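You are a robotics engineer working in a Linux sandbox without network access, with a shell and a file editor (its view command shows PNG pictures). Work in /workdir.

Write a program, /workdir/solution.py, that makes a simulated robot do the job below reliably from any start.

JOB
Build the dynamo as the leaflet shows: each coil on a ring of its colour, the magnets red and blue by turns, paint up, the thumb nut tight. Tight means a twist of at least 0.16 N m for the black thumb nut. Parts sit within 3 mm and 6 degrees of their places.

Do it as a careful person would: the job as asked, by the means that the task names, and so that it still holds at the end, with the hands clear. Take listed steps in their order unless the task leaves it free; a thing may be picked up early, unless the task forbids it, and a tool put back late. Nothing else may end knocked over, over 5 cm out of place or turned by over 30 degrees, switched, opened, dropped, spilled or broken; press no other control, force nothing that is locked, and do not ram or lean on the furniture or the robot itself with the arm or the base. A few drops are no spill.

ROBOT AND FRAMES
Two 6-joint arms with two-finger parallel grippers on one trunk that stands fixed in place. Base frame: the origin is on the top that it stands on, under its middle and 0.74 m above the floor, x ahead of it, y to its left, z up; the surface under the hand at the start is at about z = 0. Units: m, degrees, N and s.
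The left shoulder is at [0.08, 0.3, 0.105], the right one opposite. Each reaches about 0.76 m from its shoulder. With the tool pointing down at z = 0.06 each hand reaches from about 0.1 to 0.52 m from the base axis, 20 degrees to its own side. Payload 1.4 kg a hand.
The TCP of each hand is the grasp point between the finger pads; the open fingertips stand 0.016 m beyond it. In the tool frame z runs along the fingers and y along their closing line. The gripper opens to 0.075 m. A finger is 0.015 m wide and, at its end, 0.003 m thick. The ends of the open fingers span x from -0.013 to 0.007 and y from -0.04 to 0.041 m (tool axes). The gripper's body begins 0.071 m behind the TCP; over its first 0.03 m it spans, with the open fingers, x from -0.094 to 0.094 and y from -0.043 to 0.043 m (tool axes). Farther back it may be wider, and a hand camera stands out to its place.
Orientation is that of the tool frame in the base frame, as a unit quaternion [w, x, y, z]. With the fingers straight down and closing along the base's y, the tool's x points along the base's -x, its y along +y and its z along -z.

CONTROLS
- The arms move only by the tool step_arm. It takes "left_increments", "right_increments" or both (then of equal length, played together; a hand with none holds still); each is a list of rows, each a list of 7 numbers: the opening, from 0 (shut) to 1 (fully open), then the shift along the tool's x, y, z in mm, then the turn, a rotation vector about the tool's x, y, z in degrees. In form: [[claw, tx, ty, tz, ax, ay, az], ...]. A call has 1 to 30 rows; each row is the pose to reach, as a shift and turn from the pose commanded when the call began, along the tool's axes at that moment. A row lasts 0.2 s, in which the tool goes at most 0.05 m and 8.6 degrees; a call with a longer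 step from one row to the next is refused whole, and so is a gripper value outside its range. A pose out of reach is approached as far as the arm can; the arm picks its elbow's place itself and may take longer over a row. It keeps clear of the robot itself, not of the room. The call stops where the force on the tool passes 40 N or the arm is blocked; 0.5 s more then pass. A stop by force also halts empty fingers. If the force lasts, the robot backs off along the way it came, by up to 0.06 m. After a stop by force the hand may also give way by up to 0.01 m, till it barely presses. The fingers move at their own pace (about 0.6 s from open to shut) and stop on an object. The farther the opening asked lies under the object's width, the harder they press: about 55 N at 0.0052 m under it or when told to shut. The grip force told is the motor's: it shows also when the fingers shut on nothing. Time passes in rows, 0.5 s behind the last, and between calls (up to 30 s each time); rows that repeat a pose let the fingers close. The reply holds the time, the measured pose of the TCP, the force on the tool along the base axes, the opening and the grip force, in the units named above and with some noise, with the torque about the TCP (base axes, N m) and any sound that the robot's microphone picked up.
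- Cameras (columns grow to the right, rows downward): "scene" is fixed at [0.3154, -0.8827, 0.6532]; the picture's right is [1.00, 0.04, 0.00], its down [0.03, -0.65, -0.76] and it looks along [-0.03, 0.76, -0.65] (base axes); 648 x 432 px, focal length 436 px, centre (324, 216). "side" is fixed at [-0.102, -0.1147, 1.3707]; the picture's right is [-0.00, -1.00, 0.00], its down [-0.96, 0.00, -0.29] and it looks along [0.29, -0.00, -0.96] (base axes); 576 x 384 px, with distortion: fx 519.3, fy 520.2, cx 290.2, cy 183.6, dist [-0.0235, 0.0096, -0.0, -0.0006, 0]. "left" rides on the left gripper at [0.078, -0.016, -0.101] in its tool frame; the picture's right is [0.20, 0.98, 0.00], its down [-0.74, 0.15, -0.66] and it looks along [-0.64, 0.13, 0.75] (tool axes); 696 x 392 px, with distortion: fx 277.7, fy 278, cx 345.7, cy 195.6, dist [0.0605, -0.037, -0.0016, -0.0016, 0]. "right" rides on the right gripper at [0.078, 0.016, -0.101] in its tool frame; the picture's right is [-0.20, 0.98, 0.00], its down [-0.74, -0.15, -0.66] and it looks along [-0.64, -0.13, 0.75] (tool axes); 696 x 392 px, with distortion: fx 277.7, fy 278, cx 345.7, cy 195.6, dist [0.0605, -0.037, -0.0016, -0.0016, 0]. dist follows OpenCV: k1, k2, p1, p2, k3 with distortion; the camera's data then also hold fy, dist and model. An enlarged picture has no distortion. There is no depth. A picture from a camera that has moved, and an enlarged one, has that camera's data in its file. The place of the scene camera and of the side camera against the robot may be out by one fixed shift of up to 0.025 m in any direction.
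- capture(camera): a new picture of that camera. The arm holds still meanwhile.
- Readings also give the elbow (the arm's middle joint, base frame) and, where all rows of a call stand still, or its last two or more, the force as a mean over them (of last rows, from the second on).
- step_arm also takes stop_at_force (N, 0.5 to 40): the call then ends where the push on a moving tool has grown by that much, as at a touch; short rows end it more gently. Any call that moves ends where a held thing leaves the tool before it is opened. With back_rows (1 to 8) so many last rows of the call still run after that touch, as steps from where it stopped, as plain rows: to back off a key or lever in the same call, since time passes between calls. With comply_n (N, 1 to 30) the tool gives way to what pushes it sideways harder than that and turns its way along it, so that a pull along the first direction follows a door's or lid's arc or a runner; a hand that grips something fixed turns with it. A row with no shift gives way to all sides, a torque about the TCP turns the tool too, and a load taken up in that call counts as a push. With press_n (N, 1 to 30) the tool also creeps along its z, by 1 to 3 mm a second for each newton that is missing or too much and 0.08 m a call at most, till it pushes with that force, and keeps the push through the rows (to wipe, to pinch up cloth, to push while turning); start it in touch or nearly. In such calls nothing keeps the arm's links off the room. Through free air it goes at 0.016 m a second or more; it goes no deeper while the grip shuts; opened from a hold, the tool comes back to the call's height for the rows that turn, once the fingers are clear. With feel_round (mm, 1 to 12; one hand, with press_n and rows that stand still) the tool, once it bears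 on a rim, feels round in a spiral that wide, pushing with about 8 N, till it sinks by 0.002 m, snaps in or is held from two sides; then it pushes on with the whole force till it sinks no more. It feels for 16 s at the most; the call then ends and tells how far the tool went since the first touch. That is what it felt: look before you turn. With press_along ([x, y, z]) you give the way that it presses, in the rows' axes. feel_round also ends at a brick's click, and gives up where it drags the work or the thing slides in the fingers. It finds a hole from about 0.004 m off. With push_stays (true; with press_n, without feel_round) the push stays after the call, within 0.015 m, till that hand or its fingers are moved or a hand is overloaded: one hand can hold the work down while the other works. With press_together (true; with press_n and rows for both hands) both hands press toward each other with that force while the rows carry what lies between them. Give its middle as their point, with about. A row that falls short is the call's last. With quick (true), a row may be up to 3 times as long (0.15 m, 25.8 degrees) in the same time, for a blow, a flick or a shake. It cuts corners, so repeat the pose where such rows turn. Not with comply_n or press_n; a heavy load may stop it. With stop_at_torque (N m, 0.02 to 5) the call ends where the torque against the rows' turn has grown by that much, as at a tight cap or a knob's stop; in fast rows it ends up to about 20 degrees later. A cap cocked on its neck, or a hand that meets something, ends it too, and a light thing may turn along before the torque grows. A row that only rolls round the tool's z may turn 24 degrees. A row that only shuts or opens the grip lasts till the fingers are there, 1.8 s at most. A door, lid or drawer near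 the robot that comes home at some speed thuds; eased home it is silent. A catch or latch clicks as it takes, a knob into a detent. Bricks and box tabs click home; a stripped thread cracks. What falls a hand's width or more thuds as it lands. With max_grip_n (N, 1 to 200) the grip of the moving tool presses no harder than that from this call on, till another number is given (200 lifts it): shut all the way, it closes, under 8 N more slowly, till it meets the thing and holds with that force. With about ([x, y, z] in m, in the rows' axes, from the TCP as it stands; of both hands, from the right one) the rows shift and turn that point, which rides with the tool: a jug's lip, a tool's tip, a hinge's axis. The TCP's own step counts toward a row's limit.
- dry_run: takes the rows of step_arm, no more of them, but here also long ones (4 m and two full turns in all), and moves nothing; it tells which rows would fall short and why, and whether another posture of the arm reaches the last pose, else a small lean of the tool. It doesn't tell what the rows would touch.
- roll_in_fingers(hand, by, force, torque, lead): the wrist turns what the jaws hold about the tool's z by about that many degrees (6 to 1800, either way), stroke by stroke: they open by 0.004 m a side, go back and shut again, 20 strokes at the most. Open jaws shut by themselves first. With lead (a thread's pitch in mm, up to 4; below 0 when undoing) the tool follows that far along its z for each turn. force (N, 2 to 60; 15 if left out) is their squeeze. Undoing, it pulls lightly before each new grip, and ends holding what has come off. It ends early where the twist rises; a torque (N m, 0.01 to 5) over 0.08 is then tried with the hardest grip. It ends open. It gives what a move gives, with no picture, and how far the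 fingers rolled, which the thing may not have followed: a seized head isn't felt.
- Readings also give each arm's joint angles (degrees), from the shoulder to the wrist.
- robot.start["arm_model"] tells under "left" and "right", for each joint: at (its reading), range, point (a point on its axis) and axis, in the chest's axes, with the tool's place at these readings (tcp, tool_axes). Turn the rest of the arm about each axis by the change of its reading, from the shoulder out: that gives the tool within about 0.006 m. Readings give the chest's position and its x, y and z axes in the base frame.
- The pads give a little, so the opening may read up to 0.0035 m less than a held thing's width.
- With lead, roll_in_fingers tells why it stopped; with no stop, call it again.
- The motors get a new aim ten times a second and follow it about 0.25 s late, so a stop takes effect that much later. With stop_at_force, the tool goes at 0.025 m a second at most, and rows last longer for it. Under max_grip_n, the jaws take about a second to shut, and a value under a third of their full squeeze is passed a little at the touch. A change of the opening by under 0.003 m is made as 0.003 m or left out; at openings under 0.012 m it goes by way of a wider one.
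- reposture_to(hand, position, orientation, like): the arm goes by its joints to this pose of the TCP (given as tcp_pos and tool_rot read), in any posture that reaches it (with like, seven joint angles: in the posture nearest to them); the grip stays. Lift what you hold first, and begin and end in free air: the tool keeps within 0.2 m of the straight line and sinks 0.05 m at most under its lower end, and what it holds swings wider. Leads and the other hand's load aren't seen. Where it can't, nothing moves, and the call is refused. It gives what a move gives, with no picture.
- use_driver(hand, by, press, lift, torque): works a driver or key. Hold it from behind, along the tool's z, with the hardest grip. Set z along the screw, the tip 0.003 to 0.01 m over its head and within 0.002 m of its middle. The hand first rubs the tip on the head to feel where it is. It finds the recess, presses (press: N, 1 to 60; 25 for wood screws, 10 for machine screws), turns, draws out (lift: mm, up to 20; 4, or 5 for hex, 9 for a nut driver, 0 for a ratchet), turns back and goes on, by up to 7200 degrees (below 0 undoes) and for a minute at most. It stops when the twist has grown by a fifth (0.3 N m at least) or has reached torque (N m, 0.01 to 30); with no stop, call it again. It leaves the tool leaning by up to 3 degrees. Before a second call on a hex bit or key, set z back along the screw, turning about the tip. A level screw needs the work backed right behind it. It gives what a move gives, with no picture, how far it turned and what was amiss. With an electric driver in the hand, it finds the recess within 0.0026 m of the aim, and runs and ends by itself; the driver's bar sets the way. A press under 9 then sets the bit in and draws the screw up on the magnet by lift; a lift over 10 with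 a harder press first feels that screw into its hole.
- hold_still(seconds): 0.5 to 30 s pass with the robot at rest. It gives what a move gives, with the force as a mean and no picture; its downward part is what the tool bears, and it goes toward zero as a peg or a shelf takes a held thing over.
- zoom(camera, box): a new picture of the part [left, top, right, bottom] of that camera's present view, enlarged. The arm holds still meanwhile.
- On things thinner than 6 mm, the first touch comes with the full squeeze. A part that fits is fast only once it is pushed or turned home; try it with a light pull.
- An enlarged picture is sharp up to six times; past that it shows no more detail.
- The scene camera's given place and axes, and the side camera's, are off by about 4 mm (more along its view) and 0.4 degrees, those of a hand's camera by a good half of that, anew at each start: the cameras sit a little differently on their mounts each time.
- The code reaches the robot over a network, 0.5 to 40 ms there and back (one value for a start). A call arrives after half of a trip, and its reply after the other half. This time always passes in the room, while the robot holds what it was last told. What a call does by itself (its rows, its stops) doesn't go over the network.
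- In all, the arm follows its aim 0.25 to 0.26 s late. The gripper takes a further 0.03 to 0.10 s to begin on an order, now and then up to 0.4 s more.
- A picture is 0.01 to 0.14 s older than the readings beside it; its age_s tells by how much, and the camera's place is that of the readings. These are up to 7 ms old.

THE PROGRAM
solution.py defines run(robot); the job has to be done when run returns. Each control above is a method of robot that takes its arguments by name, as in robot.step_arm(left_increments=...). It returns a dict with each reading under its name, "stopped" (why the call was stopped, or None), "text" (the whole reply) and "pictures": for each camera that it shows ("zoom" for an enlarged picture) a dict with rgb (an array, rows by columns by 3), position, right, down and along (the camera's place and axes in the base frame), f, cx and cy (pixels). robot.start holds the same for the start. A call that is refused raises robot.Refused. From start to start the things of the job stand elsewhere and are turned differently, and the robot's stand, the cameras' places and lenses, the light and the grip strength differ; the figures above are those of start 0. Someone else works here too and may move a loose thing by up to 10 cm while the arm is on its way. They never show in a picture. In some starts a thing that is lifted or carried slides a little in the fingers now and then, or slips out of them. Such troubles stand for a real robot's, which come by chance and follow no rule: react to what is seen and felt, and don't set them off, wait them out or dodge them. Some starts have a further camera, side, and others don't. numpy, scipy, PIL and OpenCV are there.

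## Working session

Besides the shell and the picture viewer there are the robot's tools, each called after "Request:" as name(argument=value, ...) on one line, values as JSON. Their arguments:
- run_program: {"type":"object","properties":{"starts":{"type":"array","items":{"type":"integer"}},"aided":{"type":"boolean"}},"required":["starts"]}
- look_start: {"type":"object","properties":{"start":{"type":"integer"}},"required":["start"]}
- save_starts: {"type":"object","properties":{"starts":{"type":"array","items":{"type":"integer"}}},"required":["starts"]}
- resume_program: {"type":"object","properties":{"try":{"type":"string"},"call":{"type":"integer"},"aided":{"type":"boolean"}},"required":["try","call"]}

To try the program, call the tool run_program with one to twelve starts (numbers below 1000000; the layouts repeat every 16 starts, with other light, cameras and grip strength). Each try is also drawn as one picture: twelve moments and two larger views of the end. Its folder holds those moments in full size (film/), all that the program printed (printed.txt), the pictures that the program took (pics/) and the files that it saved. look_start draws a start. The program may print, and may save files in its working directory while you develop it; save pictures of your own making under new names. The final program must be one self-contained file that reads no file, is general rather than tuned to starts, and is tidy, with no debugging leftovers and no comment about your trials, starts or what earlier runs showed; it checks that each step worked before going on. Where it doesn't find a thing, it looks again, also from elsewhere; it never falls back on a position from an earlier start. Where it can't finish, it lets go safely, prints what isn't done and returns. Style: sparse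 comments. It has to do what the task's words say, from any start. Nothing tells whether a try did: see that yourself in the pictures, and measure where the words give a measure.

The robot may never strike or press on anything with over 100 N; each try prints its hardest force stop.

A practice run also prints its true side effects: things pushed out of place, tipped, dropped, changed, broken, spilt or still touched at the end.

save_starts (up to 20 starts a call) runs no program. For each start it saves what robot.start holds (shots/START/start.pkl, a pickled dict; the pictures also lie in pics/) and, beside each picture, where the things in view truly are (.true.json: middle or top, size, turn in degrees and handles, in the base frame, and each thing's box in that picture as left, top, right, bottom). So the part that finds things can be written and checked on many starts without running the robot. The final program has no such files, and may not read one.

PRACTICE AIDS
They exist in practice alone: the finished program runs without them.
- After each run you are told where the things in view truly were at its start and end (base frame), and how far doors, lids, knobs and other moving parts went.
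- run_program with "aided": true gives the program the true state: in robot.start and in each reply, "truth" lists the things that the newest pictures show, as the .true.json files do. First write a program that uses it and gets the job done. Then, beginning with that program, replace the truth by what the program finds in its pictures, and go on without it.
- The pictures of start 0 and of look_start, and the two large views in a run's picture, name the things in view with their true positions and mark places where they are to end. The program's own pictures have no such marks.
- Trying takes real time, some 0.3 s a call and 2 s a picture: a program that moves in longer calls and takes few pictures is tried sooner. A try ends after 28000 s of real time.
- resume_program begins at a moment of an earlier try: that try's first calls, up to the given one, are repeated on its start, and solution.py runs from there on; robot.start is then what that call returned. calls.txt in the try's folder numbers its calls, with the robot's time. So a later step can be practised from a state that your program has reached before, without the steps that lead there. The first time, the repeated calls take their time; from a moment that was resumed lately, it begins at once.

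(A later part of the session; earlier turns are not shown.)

```bash
cd /workdir && ls && wc -l p*.py && cat p3_arm.py
```

```text
V.py
V0.py
bak
build.py
cal1.py
cal10.pkl
cal14.pkl
cal2.py
cal3.py
cal4.py
cal5.py
cal6.pkl
col.py
col2.py
dbg.py
dev.py
events.py
exp_head.py
fake.py
fing.py
fits.py
ins.py
lay.py
lg.sh
lm.py
m1.pkl
m1.py
m2.py
m3.py
m4.py
m5.py
m6.py
meas0.py
mkset.py
mont.py
p1_geo.py
p2_vis.py
p3_arm.py
p4_bench.py
p5_move.py
p6_look.py
p7_job.py
pics
rec.py
replay.py
runs
sets
sets.py
shots
solution.py
start0
t1.py
t10.py
t11.py
t12.py
t13.py
t14.py
t15.py
t16.py
t17.py
t17.sh
t18.py
t19.py
t2.py
t3.py
t4.py
t5.py
t6.py
t7.py
t8.py
t9.py
t_survey.py
t_tip.py
tr.py
truth.py
v
vz.py
x_drop.py
x_dry.py
x_fine.py
x_late.py
x_nut.py
x_short.py
x_slip.py
x_survey.py
x_torque.py
   82 p1_geo.py
  483 p2_vis.py
  283 p3_arm.py
  317 p4_bench.py
  157 p5_move.py
  222 p6_look.py
  379 p7_job.py
 1923 total
FLIP = np.diag([-1.0, 1.0, -1.0])
TIP, FULL_WIDTH = 16.0, 75.0
UPPER_ARM, FOREARM = 264.0, 252.2
Posture = namedtuple('Posture', 'points axes spare')


def pointing_down(yaw, lean=0.0):
    """Tool axes with the fingers down. The camera looks toward `yaw`; `lean` tips the fingers that way."""
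    return about_z(yaw) @ turn([0, -np.radians(lean), 0]) @ FLIP


def finger_section(z):
    """The back edge and the thickness of a finger at this place along the tool."""
    return np.interp(z, (-56, 10, TIP), (-94, -10, -6)), np.interp(z, (-56, -8, TIP), (27, 7.2, 3))


def hand_hulls(width, behind=-94.0):
    """Convex pieces of the hand as its camera sees it, in the tool frame, cut off at x = `behind`."""
    hulls = []
    for side in (-1, 1):
        for levels in ((TIP, 10, -8), (-8, -62)):
            hulls.append([(x, side * (width / 2 + y), z) for z in levels
                          for x in (7, max(finger_section(z)[0], behind)) for y in (0, finger_section(z)[1])])
    half = max(width / 2 + 30, 50)
    hulls.append([(x, y, z) for x in (12, -94) for y in (-half, half) for z in (-60, -100)])
    return [np.array(hull, float) for hull in hulls]


@lru_cache(None)
def hand_points(width):
    """Points all over the fingers, the gripper's body, its camera and the wrist, in the tool frame."""
    points = []
    for z in np.linspace(TIP, -56, 13):
        back, thick = finger_section(z)
        for x in np.linspace(7, back, 2 + int((7 - back) / 12)):
            points += [(x, side * (width / 2 + thick), z) for side in (-1, 1)]
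        points += [(x, side * width / 2, z) for x in (7, back) for side in (-1, 1)]
    half = max(width / 2 + 27, 45)
    points += [(x, y, -62) for x in np.linspace(-94, 12, 8) for y in np.linspace(-half, half, 9)]
    points += [(x, y, -75) for x in np.linspace(25, 100, 6) for y in np.linspace(-42, 42, 6)]
    rings = [polar(45, np.arange(0, 360, 30), z) - (43, 0, 0) for z in (-130, -200, -270)]
    return np.vstack([points] + rings)


class Arm:
    """One arm. `tool` is where the hand truly is: the reading, corrected by the joints' offsets."""

    def __init__(self, robot, name):
        self.robot, self.name = robot, name
        start = robot.start
        self.base = (np.array(start['chest position']) + start['arm_model'][name]['point'][0] * np.array([1, 1, 0]))
        self.base *= 1000
        self.offsets = np.zeros(6)
        self.note(start)
        self.opening = FULL_WIDTH
        self.wide = View(start['pictures'][name])
        self.mount = inverse(self.reading) @ self.wide.pose
        self.wood = None
        self.tips_found = False
        self.load, self.load_width = None, 0.0
        self.home = self.pose_at((-12 if name == 'right' else 0, 235, 150, 0, 0, 0))
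        self.parked = False

    def note(self, reply):
        w, x, y, z = reply[self.name + '_tool_rot']
        self.reading = frame(np.array(reply[self.name + '_tcp_pos']) * 1000,
                             Rotation.from_quat([x, y, z, w]).as_matrix())
        self.width = reply[self.name + '_grip_width'] * 1000
        self.force = np.array(reply[self.name + '_ft_force'])
        self.stopped = reply['stopped']

    def posture(self, pose):
        """The joints' axes at a pose of the tool, and the degrees left to the nearest joint limit."""
        cross = apply(pose, (-43.5, 0, -166.6))
        heading = bearing_of(cross - self.base)
        out, side, along = polar(1, heading), polar(1, heading + 90), pose[:3, 2]
        link = along - (along @ side) * side
        link /= np.linalg.norm(link)
        shoulder, wrist = self.base + 20 * out, cross - 74 * link
        span = np.linalg.norm(wrist - shoulder)

        def pitch(vector):
            return np.degrees(np.arctan2(vector @ out, vector[2]))

        spread = (UPPER_ARM ** 2 + span ** 2 - FOREARM ** 2) / (2 * UPPER_ARM * span)
        upper = pitch(wrist - shoulder) - np.degrees(np.arccos(np.clip(spread, -1, 1)))
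        elbow = shoulder + turn(side * np.radians(upper)) @ UP * UPPER_ARM
        fore = pitch(wrist - elbow) + 13.8
        rock = np.cross(side, link)
        spare = min(88 - abs(wrap(pitch(link) - fore)), 175 - fore + upper, fore - upper - 35,
                    118 - angle(rock, pose[:3, 0]))
        return Posture(np.array([self.base, shoulder, elbow, wrist, cross, cross]),
                       np.array([UP, side, side, side, rock, along]), spare)

    def bent(self, pose, offsets):
        points, axes, _ = self.posture(pose)
        for point, axis, offset in zip(points[::-1], axes[::-1], offsets[::-1]):
            twist = turn(axis * offset)
            pose = frame(point - twist @ point, twist) @ pose
        return pose

    @property
    def tool(self):
        return self.bent(self.reading, self.offsets)

    pose = tool

    def spare(self, pose):
        return self.posture(self.bent(pose, -self.offsets)).spare

    def within_reach(self, pose):
        """The pose, leaned outward as far as the wrist needs."""
        side = polar(1, bearing_of(pose[:3, 3] - self.base) + 90)
        for lean in range(0, 40, 2):
            leaned = frame(pose[:3, 3], turn(-side * np.radians(lean)) @ pose[:3, :3])
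            if self.spare(leaned) > 2:
                return leaned
        return pose

    def stance(self, pose):
        """A pose as bearing, radius and height about the base, then roll and tilt."""
        axes = pose[:3, :3] @ FLIP
        tilt = between(UP, axes[:, 2])
        yaw = bearing_of((tilt.T @ axes)[:, 0])
        heading = bearing_of(pose[:3, 3] - self.base)
        return np.array([heading, apart(pose[:3, 3], self.base), pose[2, 3], wrap(yaw - heading),
                         *(about_z(-heading) @ turn_of(tilt))[:2]])

    def pose_at(self, stance):
        heading, radius, z, roll, *tilt = stance
        place = polar(radius, heading, z) + self.base * (1, 1, 0)
        return frame(place, about_z(heading) @ turn([*tilt, 0]) @ pointing_down(roll))

    def rows(self, poses):
        back = inverse(self.reading)
        steps = [back @ self.bent(pose, -self.offsets) for pose in poses]
        return [[self.opening / FULL_WIDTH, *step[:3, 3].tolist(), *np.degrees(turn_of(step)).tolist()]
                for step in steps]

    def send(self, rows, **options):
        try:
            self.note(self.robot.step_arm(**{self.name + '_increments': rows}, **options))
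        except self.robot.Refused as reason:
            raise Trouble(f'a move of the {self.name} arm was refused ({reason})') from None

    def stay(self, count=1, **options):
        self.send([[self.opening / FULL_WIDTH, 0, 0, 0, 0, 0, 0]] * count, **options)

    def follow(self, corners, pace=40.0, **options):
        """Goes smoothly along a chain of poses, at most `pace` mm a row."""
        corners = [self.tool] + list(corners)
        steps = [inverse(a) @ b for a, b in zip(corners, corners[1:])]
        lengths = [max(np.linalg.norm(step[:3, 3]) / pace, np.degrees(np.linalg.norm(turn_of(step))) / 7.5, 1e-6)
                   for step in steps]
        marks = np.append(0, np.cumsum(lengths))
        count = int(np.ceil(marks[-1] + min(marks[-1], 2)))
        speeds = np.minimum(np.minimum(np.arange(count) + 1, count - np.arange(count)), 3.0)
        while marks[-1] * speeds.max() / speeds.sum() > 1:
            speeds = np.insert(speeds, len(speeds) // 2, speeds.max())
        poses = []
        for mark in np.cumsum(speeds) / speeds.sum() * marks[-1]:
            k = min(np.searchsorted(marks, mark) - 1, len(steps) - 1)
            share = (mark - marks[k]) / lengths[k]
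            poses.append(corners[k] @ frame(steps[k][:3, 3] * share, turn(turn_of(steps[k]) * share)))
        for chunk in np.array_split(poses, 1 + (len(poses) - 1) // 23):
            self.send(self.rows(chunk), **options)
            if self.stopped:
                break

    def settle(self, goal):
        for _ in range(2):
            miss = goal[:3, 3] - self.tool[:3, 3]
            if np.linalg.norm(miss) < 1.2:
                break
            self.follow([frame(0.75 * miss) @ self.tool], 15.0)

    def creep(self, goal):
        """A fine move that always ends from above and from one side, to take up the joints' play and friction."""
        back = polar(4, bearing_of(goal[:3, 3] - self.base) - 90, 6)
        step = inverse(self.tool) @ goal
        if np.linalg.norm(step[:3, 3]) > 15 or np.linalg.norm(turn_of(step)) > np.radians(5):
            self.follow([raised(self.tool, 4), frame(back) @ goal], 10.0)
        self.send(self.rows([frame(back * share) @ goal for share in (0.6, 1, 0.8, 0.55, 0.3, 0.13, 0)]))
        self.check_hold()
        if self.stopped or self.force[2] > 14:
            raise Trouble(f'something is in the way of the {self.name} hand')

    def twist(self, centre, roll, step=7.5, **options):
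        """Rolls the upright hand about a point."""
        start = self.stance(self.tool)[3]
        rolls = np.linspace(start, roll, int(abs(roll - start) / step) + 2)
        self.send(self.rows([self.upright(centre, each) for each in rolls]), **options)

    def upright(self, place, roll):
        return frame(place, pointing_down(bearing_of(place - self.base) + roll))

    def roll_range(self, place):
        rolls = [roll for roll in range(-80, 81, 5) if self.spare(self.upright(place, roll)) > 2.5]
        if len(rolls) < 5:
            raise Trouble(f'the {self.name} wrist has no room to turn')
        return rolls[0], rolls[-1]

    def grip(self, opening, force=None):
        self.opening = min(opening, FULL_WIDTH)
        self.stay(**({} if force is None else {'max_grip_n': force}))

    def take(self, part):
        part.put(part.pose, self)
        part.local[1, 3] = 0
        self.load, self.load_width = part, self.width

    def holds(self):
        return self.width > self.load_width - 4

    def check_hold(self):
        if self.load is not None and (not self.holds() or 'left the tool' in (self.stopped or '')):
            raise Trouble(f'the {self.load.kind} slipped out of the fingers')

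    def aim(self, view):
        """Sets the view's camera from the present calibration; gives the change."""
        before, tool = view.pose, self.bent(view.reading, self.offsets)
        view.pose = tool @ self.mount
        return view.pose @ inverse(before)

    def look(self, points=None):
        """A picture of the hand camera: all of it, or enlarged round the points."""
        if points is None:
            view = View(self.robot.capture(camera=self.name)['pictures'][self.name], self.wood)
        else:
            self.wide.pose = self.tool @ self.mount
            size = self.wide.size
            pixels = np.clip(self.wide.project(np.asarray(points, float)), 0, size)
            low, high = pixels.min(0), pixels.max(0)
            half = size * np.clip(((high - low) / size).max(), 0.19, 1.0) / 2
            middle = np.clip((low + high) / 2, half, size - half)
            box = np.rint([*(middle - half), *(middle + half)]).astype(int).tolist()
            view = View(self.robot.zoom(camera=self.name, box=box)['pictures']['zoom'], self.wood)
        view.reading, view.width = self.reading, self.width
        self.aim(view)
        self.mask_hand(view)
        return view

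    def mask_hand(self, view, behind=-94.0):
        tool = view.pose @ inverse(self.mount)
        view.blind[:] = 0
        for hull in hand_hulls(view.width, behind):
            view.cover(apply(tool, hull))
        grow = 1 + 2 * int(np.ceil(0.6 * view.scale_at(tool[:3, 3])))
        view.blind = cv2.dilate(view.blind, np.ones((grow, grow), np.uint8))

    def find_fingertips(self):
        """Corrects the camera's place on the hand by the outline of the open fingers."""
        if self.tips_found:
            return
        points, ways = [], []
        for side in (-1, 1):
            for z in np.linspace(13, -5, 10):
                points.append((7, side * (self.width / 2 + finger_section(z)[1]), z))
                ways.append((0, side, 0))
            points += [(7, side * (self.width / 2 + y), TIP) for y in (1.5, 2.0)] * 2
            ways += [(0, 0, 1)] * 4
        points, ways = np.array(points), np.array(ways)
        view = self.look(apply(self.tool, [(7, y, z) for y in (-52, 52) for z in (-12, 30)]))
        view.pose = self.mount.copy()
        line = np.arange(-8.0, 8.1)
        shifts = np.stack(np.meshgrid(line, line, line[::2]), -1).reshape(-1, 3) @ view.pose[:3, :3].T
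        inner, outer = (np.log(view.colours(view.project(points + side * ways - shifts[:, None])).sum(-1) + 20)
                        for side in (-1, 1))
        view.pose[:3, 3] += shifts[np.clip(outer - inner, -0.3, 0.3).sum(1).argmax()]
        steps = np.arange(-1.5, 1.5, 0.05)
        normals = np.cross(points - view.eye, np.where(ways[:, 2:] > 0, (0, 1, 0), ways * 0.175 - (0, 0, 1)))
        normals /= np.linalg.norm(normals, axis=1, keepdims=True)
        for _ in range(3):
            light = view.colours(view.project(points[:, None] + steps[None, :, None] * ways[:, None])).sum(-1)
            rise = np.gradient(gaussian_filter1d(light, 3), axis=1)
            misses, shift = -steps[rise.argmax(1)] * (ways * normals).sum(1), np.zeros(3)
            for _ in range(6):
                weight = (rise.max(1) > 2.5) / (1 + ((misses - normals @ shift) / 0.3) ** 2)
                shift = np.linalg.solve(normals.T @ (normals * weight[:, None]) + 0.002 * np.eye(3),
                                        normals.T @ (misses * weight))
            view.pose[:3, 3] += shift
        if min(weight[:14].mean(), weight[14:].mean()) > 0.7 and weight[ways[:, 2] > 0].mean() > 0.3:
            self.mount, self.tips_found = view.pose, True
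```

```bash
cd /workdir && cat p7_job.py
```

```text
# Where a part belongs on another, the height at which it starts to go in, and how far above its
# place the fingers have to let it go.
Seat = namedtuple('Seat', 'on place entry short', defaults=(0.0,))
ROTOR_FOOT, NUT_FOOT = 36.0, 64.0
PITCH, SNUG, TIGHT = 1.5, 0.08, 0.45
GRIP_FORCE, PUSH_FORCE = 30.0, 14.0
HOVER, AIM = 5.0, 0.7


class Job(Looker):
    def __init__(self, robot):
        super().__init__(robot)
        self.rescues = []
        self.nut_tight = False

    def pick(self, arm, part, lean, near_roll):
        hold = HOLDS[part.kind]
        rise = max(solid.top for solid in part.solids()) - part.place[2] - hold.bite + 12
        arm.opening = hold.width + 13
        for _ in range(4):
            _, grasp = self.best_grasp(arm, part.place, part, lean, near_roll=near_roll)
            if grasp is None:
                raise Trouble(f'there is no way to take the {part.kind}')
            self.travel(arm, raised(grasp, rise))
            arm.find_fingertips()
            before = part.place
            self.close_look(arm, part)
            if apart(before, part.place) < 7:
                break
        self.close_on(arm, part, frame(part.place - before) @ grasp, rise)
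        self.look_in_hand(arm)

    def close_on(self, arm, part, grasp, rise):
        arm.follow([arm.within_reach(raised(grasp, rise - 6)), raised(grasp, 2)], 15.0, stop_at_force=22)
        if arm.stopped and arm.tool[2, 3] > grasp[2, 3] + 4:
            raise Trouble(f'the fingers met something beside the {part.kind}')
        arm.settle(grasp)
        arm.grip(0.0, GRIP_FORCE)
        if not -4.5 < arm.width - HOLDS[part.kind].width < 1.5:
            raise Trouble(f'the fingers missed the {part.kind}')
        arm.take(part)

    def let_go(self, arm):
        part = arm.load
        arm.load = None
        part.put(part.pose)
        arm.grip(HOLDS[part.kind].width + 10)
        arm.follow([arm.within_reach(raised(arm.tool, 32))], 20.0)

    def plan(self, part, seat):
        """The arm and the lean with which the part can be both taken and mounted, and the hand's pose at the seat."""
        options = []
        for lean in HOLDS[part.kind].leans:
            for arm in self.arms:
                if part.kind == 'nut' and arm is not self.builder and apart(arm.base, seat.on.place) > 395:
                    continue
                there, place = self.best_grasp(arm, apply(seat.on.pose, seat.place), part, lean,
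                                               seat.entry - seat.place[2] + HOVER + 1)
                if place is not None:
                    here, _ = self.best_grasp(arm, part.place, part, lean)
                    options.append((here + there + lean / 4, arm, lean, place))
            options.sort(key=lambda option: option[0])
            if options and options[0][0] < 3 + lean / 4:
                break
        return options[0][1:] if options and options[0][0] < 14 else None

    def free_place(self, arm, part, lean, rolls=ROLLS):
        """A spot where the arm nearer to the stator takes the part with ease, and this hand's pose there."""
        options = []
        for spot in self.bench.free_spots(part, [self.builder, self.builder, arm]):
            cost, down = self.best_grasp(arm, spot, part, lean, rolls=rolls)
            cost += self.best_grasp(self.builder, spot, part, 0)[0] + len(options) / 10
            if cost < np.inf:
                options.append((cost, spot, down))
            if cost < 2:
                break
        return min(options, key=lambda option: option[0])[1:] if options else None

    def set_down(self, arm, spot, down):
        """Lowers the held part to the table, upright or not, and lets go."""
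        part = arm.load
        if angle(down[:3, :3] @ part.local[:3, 2], UP) < 12:
            down = carrying(part, down, frame(spot))
        change = frame(axes=down[:3, :3]) @ inverse(arm.tool)
        lowest = np.append(apply(change, part.middle)[:2], apply(change, part.outline())[:, 2].min())
        down = frame(spot - lowest, down[:3, :3])
        self.travel(arm, raised(down, 14))
        arm.follow([raised(down, -3)], 5.0, stop_at_force=PUSH_FORCE)
        arm.check_hold()
        self.let_go(arm)
        if angle(part.pose[:3, 2], UP) < 12:
            part.put(level(part.pose, 0))
        else:
            self.bench.lose(part)

    def hand_over(self, part):
        options = []
        for lean in (0, 10, -12, 20, -22, 30, -32, 38):
            options += [(self.best_grasp(arm, part.place, part, lean)[0] + abs(lean) / 5, arm, lean)
                        for arm in self.arms]
            cost, arm, lean = min(options, key=lambda option: option[0])
            if cost < 5:
                break
        place = self.free_place(arm, part, lean) if cost < np.inf else None
        if place is None:
            self.bench.lose(part)
            raise Trouble(f'the {part.kind} is out of reach')
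        self.pick(arm, part, lean, arm.stance(place[1])[3])
        self.set_down(arm, *place)

    def turn_over(self, part):
        """Takes a fallen part from where it lies and puts it on the table, upright or nearer to that."""
        place_for = lru_cache(None)(lambda arm, lean: self.free_place(arm, part, lean, SIDEWAYS))
        for _, arm, grasp, lean in self.turnovers(part):
            if place_for(arm, lean) and self.clear_of_robot(arm, grasp):
                break
        else:
            raise Trouble(f'there is no way to take the fallen {part.kind}')
        arm.opening = HOLDS[part.kind].width + 16
        self.travel(arm, raised(grasp, 38))
        self.close_on(arm, part, grasp, 38)
        self.bench.parts.append(part)
        self.set_down(arm, *place_for(arm, lean))

    def recover(self, kind):
        """Searches for a missing part, and stands it up if it has fallen."""
        while kind in self.bench.missing():
            for place in self.clues(kind):
                fallen = self.examine(kind, place)
                self.bench.suspect = None
                if kind not in self.bench.missing():
                    return
                if fallen and self.worth_a_try(fallen):
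                    self.turn_over(fallen)
                    break
            else:
                return

    def worth_a_try(self, fallen):
        tries = [place for kind, place in self.rescues if kind == fallen.kind]
        self.rescues.append((fallen.kind, fallen.middle))
        return len(tries) < 12 and sum(apart(place, fallen.middle) < 4 for place in tries) < 2

    def fetch(self, kind, seat):
        """Takes a part of this kind into a hand that can mount it; gives the arm and its pose at the seat."""
        self.recover(kind)
        if not self.bench.loose(kind):
            raise GiveUp(f'the {kind} was not found')
        part = min(self.bench.loose(kind), key=lambda part: apart(part.place, self.stator.place))
        plan = self.plan(part, seat)
        if plan is None:
            self.hand_over(part)
            plan = self.plan(part, seat)
        if plan is None:
            raise Trouble(f'there is no way to mount the {kind}')
        arm, lean, tool = plan
        if kind == 'rotor':
            self.rehearse(arm, seat, tool)
        self.pick(arm, part, lean, arm.stance(tool)[3])
        return arm, tool

    def rehearse(self, arm, seat, tool):
        """Sights the seat with the empty hand, from where the part will be lined up."""
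        tool = arm.within_reach(raised(tool, seat.entry - seat.place[2] + HOVER))
        arm.opening = FULL_WIDTH
        self.travel(arm, tool)
        for _ in range(2):
            arm.creep(tool)
            self.sight(arm, seat.on)

    def line_up(self, arm, seat):
        """Centres the held part just over its seat; gives the seat's pose as the hand sees it."""
        part = arm.load
        height = seat.entry - seat.place[2] + HOVER
        for count in range(8):
            target = self.seat_pose(arm, part.kind, seat)
            miss = (inverse(target) @ part.pose)[:3, 3] - UP * height
            tilt = angle(target[:3, 2], part.pose[:3, 2])
            if tilt > 11:
                raise Trouble(f'the {part.kind} has tilted in the fingers')
            if count and np.hypot(*miss[:2]) < AIM + 0.07 * count and tilt < 1.2 and abs(miss[2]) < 3:
                break
            goal = target @ frame(UP * height + (miss * 0.15 if count else 0))
            arm.creep(carrying(part, arm.tool, goal if tilt > 0.8 else frame(goal[:3, 3], part.pose[:3, :3])))
        return target

    def insert(self, arm, seat, tool):
        part = arm.load
        over = raised(seat.on.pose @ frame(seat.place), seat.entry - seat.place[2] + HOVER + 4)
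        self.travel(arm, carrying(part, tool, over))
        self.look_in_hand(arm)
        if not any(self.push_in(arm, seat, self.line_up(arm, seat), attempt > 0) for attempt in range(3)):
            raise Trouble(f'the {part.kind} does not go in')
        if part.kind == 'nut':
            # A first turn, so that the thread holds the nut when the fingers open.
            centre = arm.tool[:3, 3]
            arm.twist(centre, arm.roll_range(centre)[0])

    def push_in(self, arm, seat, target, feel):
        """Lowers the held part into its seat; tells whether it went in."""
        part = arm.load
        up = target[:3, 2]

        def height():
            return (part.place - target[:3, 3]) @ up

        def over(mm):
            return frame(target[:3, 3] + up * mm - part.place) @ arm.tool

        entry = seat.entry - seat.place[2]
        arm.follow([over(height() - 1.5), over(seat.short - 3)], 5.0, stop_at_force=PUSH_FORCE)
        arm.check_hold()
        if height() > seat.short + 2 and (feel or part.kind == 'rotor'):
            arm.stay(2, press_n=8, feel_round=4, press_along=(arm.tool[:3, :3].T @ -up).tolist())
            arm.follow([raised(arm.tool, seat.short - 3 - height())], 5.0, stop_at_force=PUSH_FORCE)
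            arm.check_hold()
        if height() < max(seat.short + 2, entry - 7) and (part.kind != 'rotor' or height() < 3):
            return True
        arm.follow([raised(arm.tool, entry + HOVER + 2 - height())], 10.0)
        arm.check_hold()
        return False

    def tamp(self, arm, kind, seat):
        """Presses on a part that stands too high in its seat, with a fingertip on either side of its axis."""
        sample = Part(kind, seat.on.pose @ frame(seat.place))
        top = max(solid.top for solid in sample.solids()) - sample.place[2]
        axes = between(arm.tool[:3, 2], -UP) @ arm.tool[:3, :3]

        def pressing(target, height):
            return arm.within_reach(frame(target[:3, 3] + UP * (top + TIP + height), axes))

        arm.opening = HOLDS[kind].straddle
        height = seat.entry - seat.place[2] - top + 6 if kind in ('bearing', 'sleeve') else 14
        self.travel(arm, pressing(sample.pose, height))
        for _ in range(2):
            target = self.seat_pose(arm, kind, seat, True)
            arm.creep(pressing(target, height))
        arm.follow([pressing(target, -3)], 5.0, stop_at_force=PUSH_FORCE)
        arm.follow([pressing(target, height + 4)], 15.0)
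        arm.grip(50.0)

    def screw_down(self, arm, seat, height):
        """Runs the nut down in quick, light strokes, then tightens it slowly with a hard grip."""
        lift = UP * (TIP + 6)
        centre = apply(seat.on.pose, seat.place) + lift
        low, high = arm.roll_range(centre)
        arm.opening = 43.0
        self.travel(arm, arm.upright(centre + UP * 20, np.clip(arm.stance(arm.tool)[3], low, high)))
        to_go, snug = (height + 3) / PITCH * 360, False
        while to_go > -500:
            slow = snug or to_go <= 0
            first = min(high, 20) if slow else high
            arm.twist(np.append(centre[:2], arm.tool[2, 3]), first)
            centre = self.seat_pose(arm, 'nut', seat, True)[:3, 3] + lift
            arm.follow([arm.upright(centre, first)], 10.0, stop_at_force=PUSH_FORCE)
            arm.grip(0.0, 60 if slow else 10)
            if abs(arm.width - 31) > 3.5:
                raise Trouble('the nut is not on the shaft')
            last = max(low, first - 42) if slow else low
            arm.twist(centre, last, 1.5 if slow else 7.5, stop_at_torque=TIGHT if slow else SNUG)
            snug = any(word in (arm.stopped or '') for word in ('torque', 'twist'))
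            to_go -= max(first - arm.stance(arm.tool)[3], 20)
            arm.grip(43.0)
            if snug and slow:
                self.nut_tight = True
                break
        arm.follow([arm.within_reach(raised(arm.tool, 32))], 20.0)
        if not self.nut_tight:
            raise Trouble('the nut does not get tight')

    def seated(self, arm, kind, seat):
        """The pose of the part that sits in the seat, or None. One that sticks is pressed home."""
        play = 2 if kind == 'rotor' else 1
        for _ in range(3):
            pose = self.see_in_seat(arm, kind, seat)
            if pose is None or apart(pose[:3, 3], (0, 0)) > 3.5 * play:
                return None
            if pose[2, 3] < 2 * play and angle(pose[:3, 2], UP) < 3 and (kind != 'nut' or self.nut_tight):
                return seat.on.pose @ frame(seat.place, level(pose)[:3, :3])
            if kind == 'nut':
                self.screw_down(arm, seat, pose[2, 3])
            else:
                self.tamp(arm, kind, seat)
        return None

    def free_hand(self):
        """Lifts the working hand clear, and sets down what it still holds."""
        arm = min(self.arms, key=lambda arm: arm.parked)
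        arm.stay()
        if arm.load is not None and not arm.holds():
            self.bench.lose(arm.load)
            arm.load = None
        if arm.load is None:
            arm.grip(arm.width + 12)
        arm.follow([arm.within_reach(raised(arm.tool, max(100 - arm.tool[2, 3], 15)))], 20.0)
        if arm.load is not None:
            lean = np.clip(-np.degrees(np.arcsin(arm.load.local[0, 2])), LEANS[0], LEANS[-1])
            place = self.free_place(arm, arm.load, lean) or self.free_place(arm, arm.load, 0)
            if place is None:
                raise GiveUp(f'there is no free place for the {arm.load.kind}')
            self.set_down(arm, *place)

    def mount(self, kind, seat):
        tried = False
        for attempt in range(8):
            try:
                pose = None
                if attempt:
                    self.free_hand()
                if tried:
                    arm = self.builder
                    self.look_over(arm, seat.on.place, 45 * (attempt % 3 - 1))
                    pose = self.seated(arm, kind, seat)
                if pose is None:
                    arm, tool = self.fetch(kind, seat)
                    tried, part = True, arm.load
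                    self.insert(arm, seat, tool)
                    self.let_go(arm)
                    self.bench.lose(part)
                    if kind == 'rotor':
                        self.look_over(arm, seat.on.place)
                    pose = self.seated(arm, kind, seat)
                if pose is not None:
                    return self.bench.add(kind, pose, seat.on)
            except Trouble as trouble:
                print(f'Trying again: {trouble}.')
        raise GiveUp(f'the {kind} could not be mounted')

    def persist(self, step, *arguments):
        for attempt in range(3):
            try:
                if attempt:
                    self.free_hand()
                return step(*arguments)
            except Trouble as trouble:
                print(f'Trying again: {trouble}.')
        raise GiveUp('the arms do not get about')

    def build(self):
        self.persist(self.survey)
        for kind in STOCK:
            self.persist(self.recover, kind)
        for peg, colour in zip(*linear_sum_assignment(-np.tile(self.ring_votes, 2))):
            self.mount(COILS[colour % 3], Seat(self.stator, PEGS[peg] + UP * PLATE_TOP, PEG_TOP))
        self.mount('sleeve', Seat(self.stator, UP * PLATE_TOP, SHAFT_TOP))
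        self.mount('bearing', Seat(self.stator, UP * ROTOR_FOOT, SHAFT_TOP))
        rotor = self.mount('rotor', Seat(self.stator, UP * ROTOR_FOOT, SHAFT_TOP))
        self.mount('bearing', Seat(rotor, UP * 19, SHAFT_TOP - ROTOR_FOOT, 5.0))
        # Opposite pockets in turn, to keep the rotor in balance.
        for index in (0, 2, 1, 3):
            self.mount(MAGNETS[index % 2], Seat(rotor, POCKETS[index] + UP * DISC_TOP, POCKET_TOP))
        self.mount('nut', Seat(rotor, UP * (NUT_FOOT - ROTOR_FOOT), SHAFT_TOP - ROTOR_FOOT, 7.6))

    def left_to_do(self):
        mounted = [part.kind for part in self.bench.parts if isinstance(part.on, Part)]
        return ', '.join(f'{count - mounted.count(kind)} {kind}' + ' coil' * (kind in COILS) + ' magnet' * (kind in MAGNETS)
                         for kind, count in STOCK.items() if mounted.count(kind) < count)

    def clear_hands(self):
        for attempt in range(3):
            try:
                if attempt or self.left_to_do():
                    self.free_hand()
                for arm in self.arms:
                    self.park(arm)
                return
            except (Trouble, GiveUp) as trouble:
                print(f'While clearing the hands: {trouble}.')


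def run(robot):
    job = Job(robot)
    try:
        job.build()
        print('The dynamo is built.')
    except GiveUp as reason:
        print(f'Not finished, as {reason}. Not mounted: {job.left_to_do()}.')
    finally:
        job.clear_hands()
```

```bash
cd /workdir && cat lg.sh && cat dev.py && cat x_torque.py && ls runs | tail -30
```

```text
#!/bin/bash
# lg.sh run from to [pattern]
awk -F'[][]' -v a=${2:-0} -v b=${3:-99999} '/^\[/{n=$2} n>=a && n<=b' runs/$1/log.txt | sed 's/right joints allow.*//; s/left joints allow.*//; s/  */ /g; s/\[ /[/g' | grep -E "${4:-.}" | grep -vE '^ *(File|~|\^)' | cut -c1-${W:-210}
# ---- development logger (not part of the final program)
import pickle as _pk, time as _tm, traceback as _tb
_LOG, _REC, _N = [], [], [0]
np.set_printoptions(precision=2, suppress=True, linewidth=200)
def say(*a):
    _LOG.append(f'[{_N[0]}] ' + ' '.join(str(np.round(x, 2)) if isinstance(x, (float, np.floating, np.ndarray)) else str(x) for x in a))
class _Rec:
    def __init__(s, robot):
        s._r = robot; s.start = robot.start; s.Refused = robot.Refused
    def __getattr__(s, name):
        f = getattr(s._r, name)
        def call(**kw):
            t = _tm.time()
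            try: r = f(**kw)
            except s._r.Refused as e:
                say('REFUSED', name, e); _REC.append((name, kw, str(e))); raise
            _N[0] += 1
            _REC.append((name, kw, {k: ({c: {**p, 'rgb': cv2.imencode('.webp', np.asarray(p['rgb']), [cv2.IMWRITE_WEBP_QUALITY, 101])[1]} for c, p in v.items()} if k == 'pictures' else v) for k, v in r.items()}))
            if name not in ('capture', 'zoom', 'dry_run'):
                h = kw.get('hand') or ('left' if 'left_increments' in kw else 'right'); rows = kw.get(h + '_increments') or [[0] * 7]
                say('   ', name[:4], h[0], len(rows), np.array(rows[-1]), {k: (np.round(v, 2).tolist()) for k, v in kw.items() if 'incre' not in k and k != 'hand'} or '', '->', np.array(r[h + '_tcp_pos']) * 1000, 'F', np.array(r[h + '_ft_force']), 'w', r[h + '_grip_width'] * 1000, *(('T', np.array(r[h + '_wrist_torque'])) if 'stop_at_torque' in kw or kw.get('max_grip_n') in (10, 60) else ()), 't', r['clock'], r['stopped'] or '',
                    ' | '.join(l for l in r['text'].split('\n') if l != r['stopped'] and not l.startswith(("left_", "right_", "chest", "clock", "left joints", "right joints"))))
            return r
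        return call
_run = run
_print = print
def print(*a): say('PRINT', *a); _P.append(' '.join(map(str, a)).replace('Trying again: the ', '')[:28])
_P = []
def run(robot):
    try: _run(robot if getattr(robot, 'replay', 0) is True else _Rec(robot))
    except Exception as e: _print("CRASH", repr(e)); say(_tb.format_exc())
    finally:
        _print('|'.join(_P))
        if getattr(robot, 'replay', 0) is not True:
            open('log.txt', 'w').write('\n'.join(_LOG) + '\n'); _pk.dump((robot.start, _REC), open('rec.pkl', 'wb'))
def _d(p): return f'{np.round(p[:3,3],2)} tilt {np.round(np.degrees(turn_of(between(UP,p[:3,2])))[:2],2)} yaw {bearing_of(p[:3,0]):.1f}'
def _n(x):
    if isinstance(x, Arm): return x.name
    if isinstance(x, Part): return f'{x.kind}@{np.round(x.place, 1)}'
    if isinstance(x, Seat): return f'seat({x.on.kind},{np.round(x.place)})'
    if isinstance(x, np.ndarray) and x.shape == (4, 4): return _d(x)
    if isinstance(x, Fit): return f'fit({_d(x.pose)} q {x.quality:.2f}/{x.support:.2f} n {x.count})'
    if isinstance(x, (tuple, list)): return '(' + ', '.join(_n(y) for y in x[:6]) + ')'
    if isinstance(x, (float, np.floating)): return f'{x:.2f}'
    if isinstance(x, View): return 'view'
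    return str(x)
_FITS = []
def _best(n0): return [_n(max(_FITS[n0:], key=lambda x: (x[0], len(x[2].rims), x[3].quality + x[3].support))[3])] if len(_FITS) > n0 else []
def _watch(cls, name, before=False, extra=None):
    f = getattr(cls, name, None)
    if f is None: return
    def g(self, *a, **k):
        if before: say('>>', name, *map(_n, a))
        n0 = len(_FITS)
        try: r = f(self, *a, **k)
        except (Trouble, GiveUp) as e:
            if not hasattr(e, 'said'): say('!!', name, type(e).__name__, e, *(_best(n0) if not before else ()))
            e.said = 1; raise
        if not before or r is not None or extra: say('<<', name, *([] if before else map(_n, a)), *(('=', _n(r)) if r is not None else ()), *(_best(n0) if not before else ()), *(extra(self, *a) if extra else ()))
        return r
    setattr(cls, name, g)
_fit = fit
def fit(view, shape, pose, reaches, slack=(8.0, 5.0), solids=()):
    r = _fit(view, shape, pose, reaches, slack, solids)
    _FITS.append((_N[0], view if _KEEP else None, shape, r, pose, solids, view.blind.copy() if _KEEP else None)); return r
_KEEP = False
for _x in 'mount pick hand_over push_in screw_down tighten free_hand rescue examine set_down tamp turn_over'.split(): _watch(Job, _x, True)
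_watch(Job, 'survey', True, lambda s: ['\n  '.join(_n(p) + f' {p.doubt:.1f}' for p in s.bench.parts), 'missing', s.bench.missing(), s.bench.front[::8], [np.degrees(a.offsets) for a in s.arms], s.stator.place, [a.tips_found for a in s.arms]])
_sight = Job.sight
def _sight2(s, a, w, *r):
    n0 = len(_FITS)
    try: p = _sight(s, a, w, *r)
    except Trouble as e: say('!! sight', e, *_best(n0)); e.said = 1; raise
    f = max([x[3] for x in _FITS[n0:] if x[2] is w.shape], key=lambda f: f.quality)
    say('<< sight', w.kind, _d(p), f'q {f.quality:.2f} n {f.count} moved', np.linalg.norm((f.pose - p)[:3, 3]), *(['held', _d(inverse(p) @ a.load.pose)[:-9]] if a.load else [])); return p
Job.sight = _sight2
_watch(Job, 'close_look'); _watch(Job, 'see_in_seat'); _watch(Job, 'plan')
_watch(Job, 'look_in_hand', False, lambda s, a, *r: ['local', a.load.local[:3, 3], np.degrees(a.load.local[:2, 2])] if a.load else [])
# dev: measure the nut's torque-angle curve after the build
_b0 = Job.build
def _b1(J):
    _b0(J)
    arm = min(J.arms, key=lambda a: a.parked)
    nut = [p for p in J.bench.parts if p.kind == 'nut'][0]; rotor = nut.on
    seat = Seat(rotor, UP * (NUT_FOOT - ROTOR_FOOT), SHAFT_TOP - ROTOR_FOOT, 7.6)
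    centre = J.seat_pose(arm, 'nut', seat, True)[:3, 3] + UP * (TIP + 6)
    arm.twist(np.append(centre[:2], arm.tool[2, 3]), 0)
    centre = J.seat_pose(arm, 'nut', seat, True)[:3, 3] + UP * (TIP + 6)
    way = 1 if int(J.stator.place[0] * 1000) % 2 else -1
    def curve(tag, n):
        out = []
        for k in range(n):
            row = [arm.opening / FULL_WIDTH, 0, 0, 0, 0, 0, 2.0 * way]
            r = J.robot.step_arm(**{arm.name + '_increments': [row] * 3}); arm.note(r)
            out.append(f"{arm.stance(arm.tool)[3]:.1f}:{r[arm.name + '_wrist_torque'][2]:.2f}")
        say('CURVE', tag, 'tighten' if way > 0 else 'undo', ' '.join(out))
    curve('air', 5)
    arm.twist(np.append(centre[:2], arm.tool[2, 3]), 0)
    arm.follow([arm.upright(centre, 0)], 10.0, stop_at_force=PUSH_FORCE)
    arm.grip(0.0, 60)
    curve('nut', 16)
    arm.grip(43.0)
    arm.follow([arm.within_reach(raised(arm.tool, 32))], 20.0)
Job.build = _b1
014_start13
014_start15
014_start4
014_start6
014_start7
015_start19
015_start30
015_start33
015_start38
015_start39
015_start4
015_start40
015_start42
015_start47
015_start48
015_start5
015_start9
016_start38
017_start49
017_start50
017_start51
017_start52
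017_start53
017_start54
017_start56
017_start57
017_start59
017_start60
017_start61
017_start62
```

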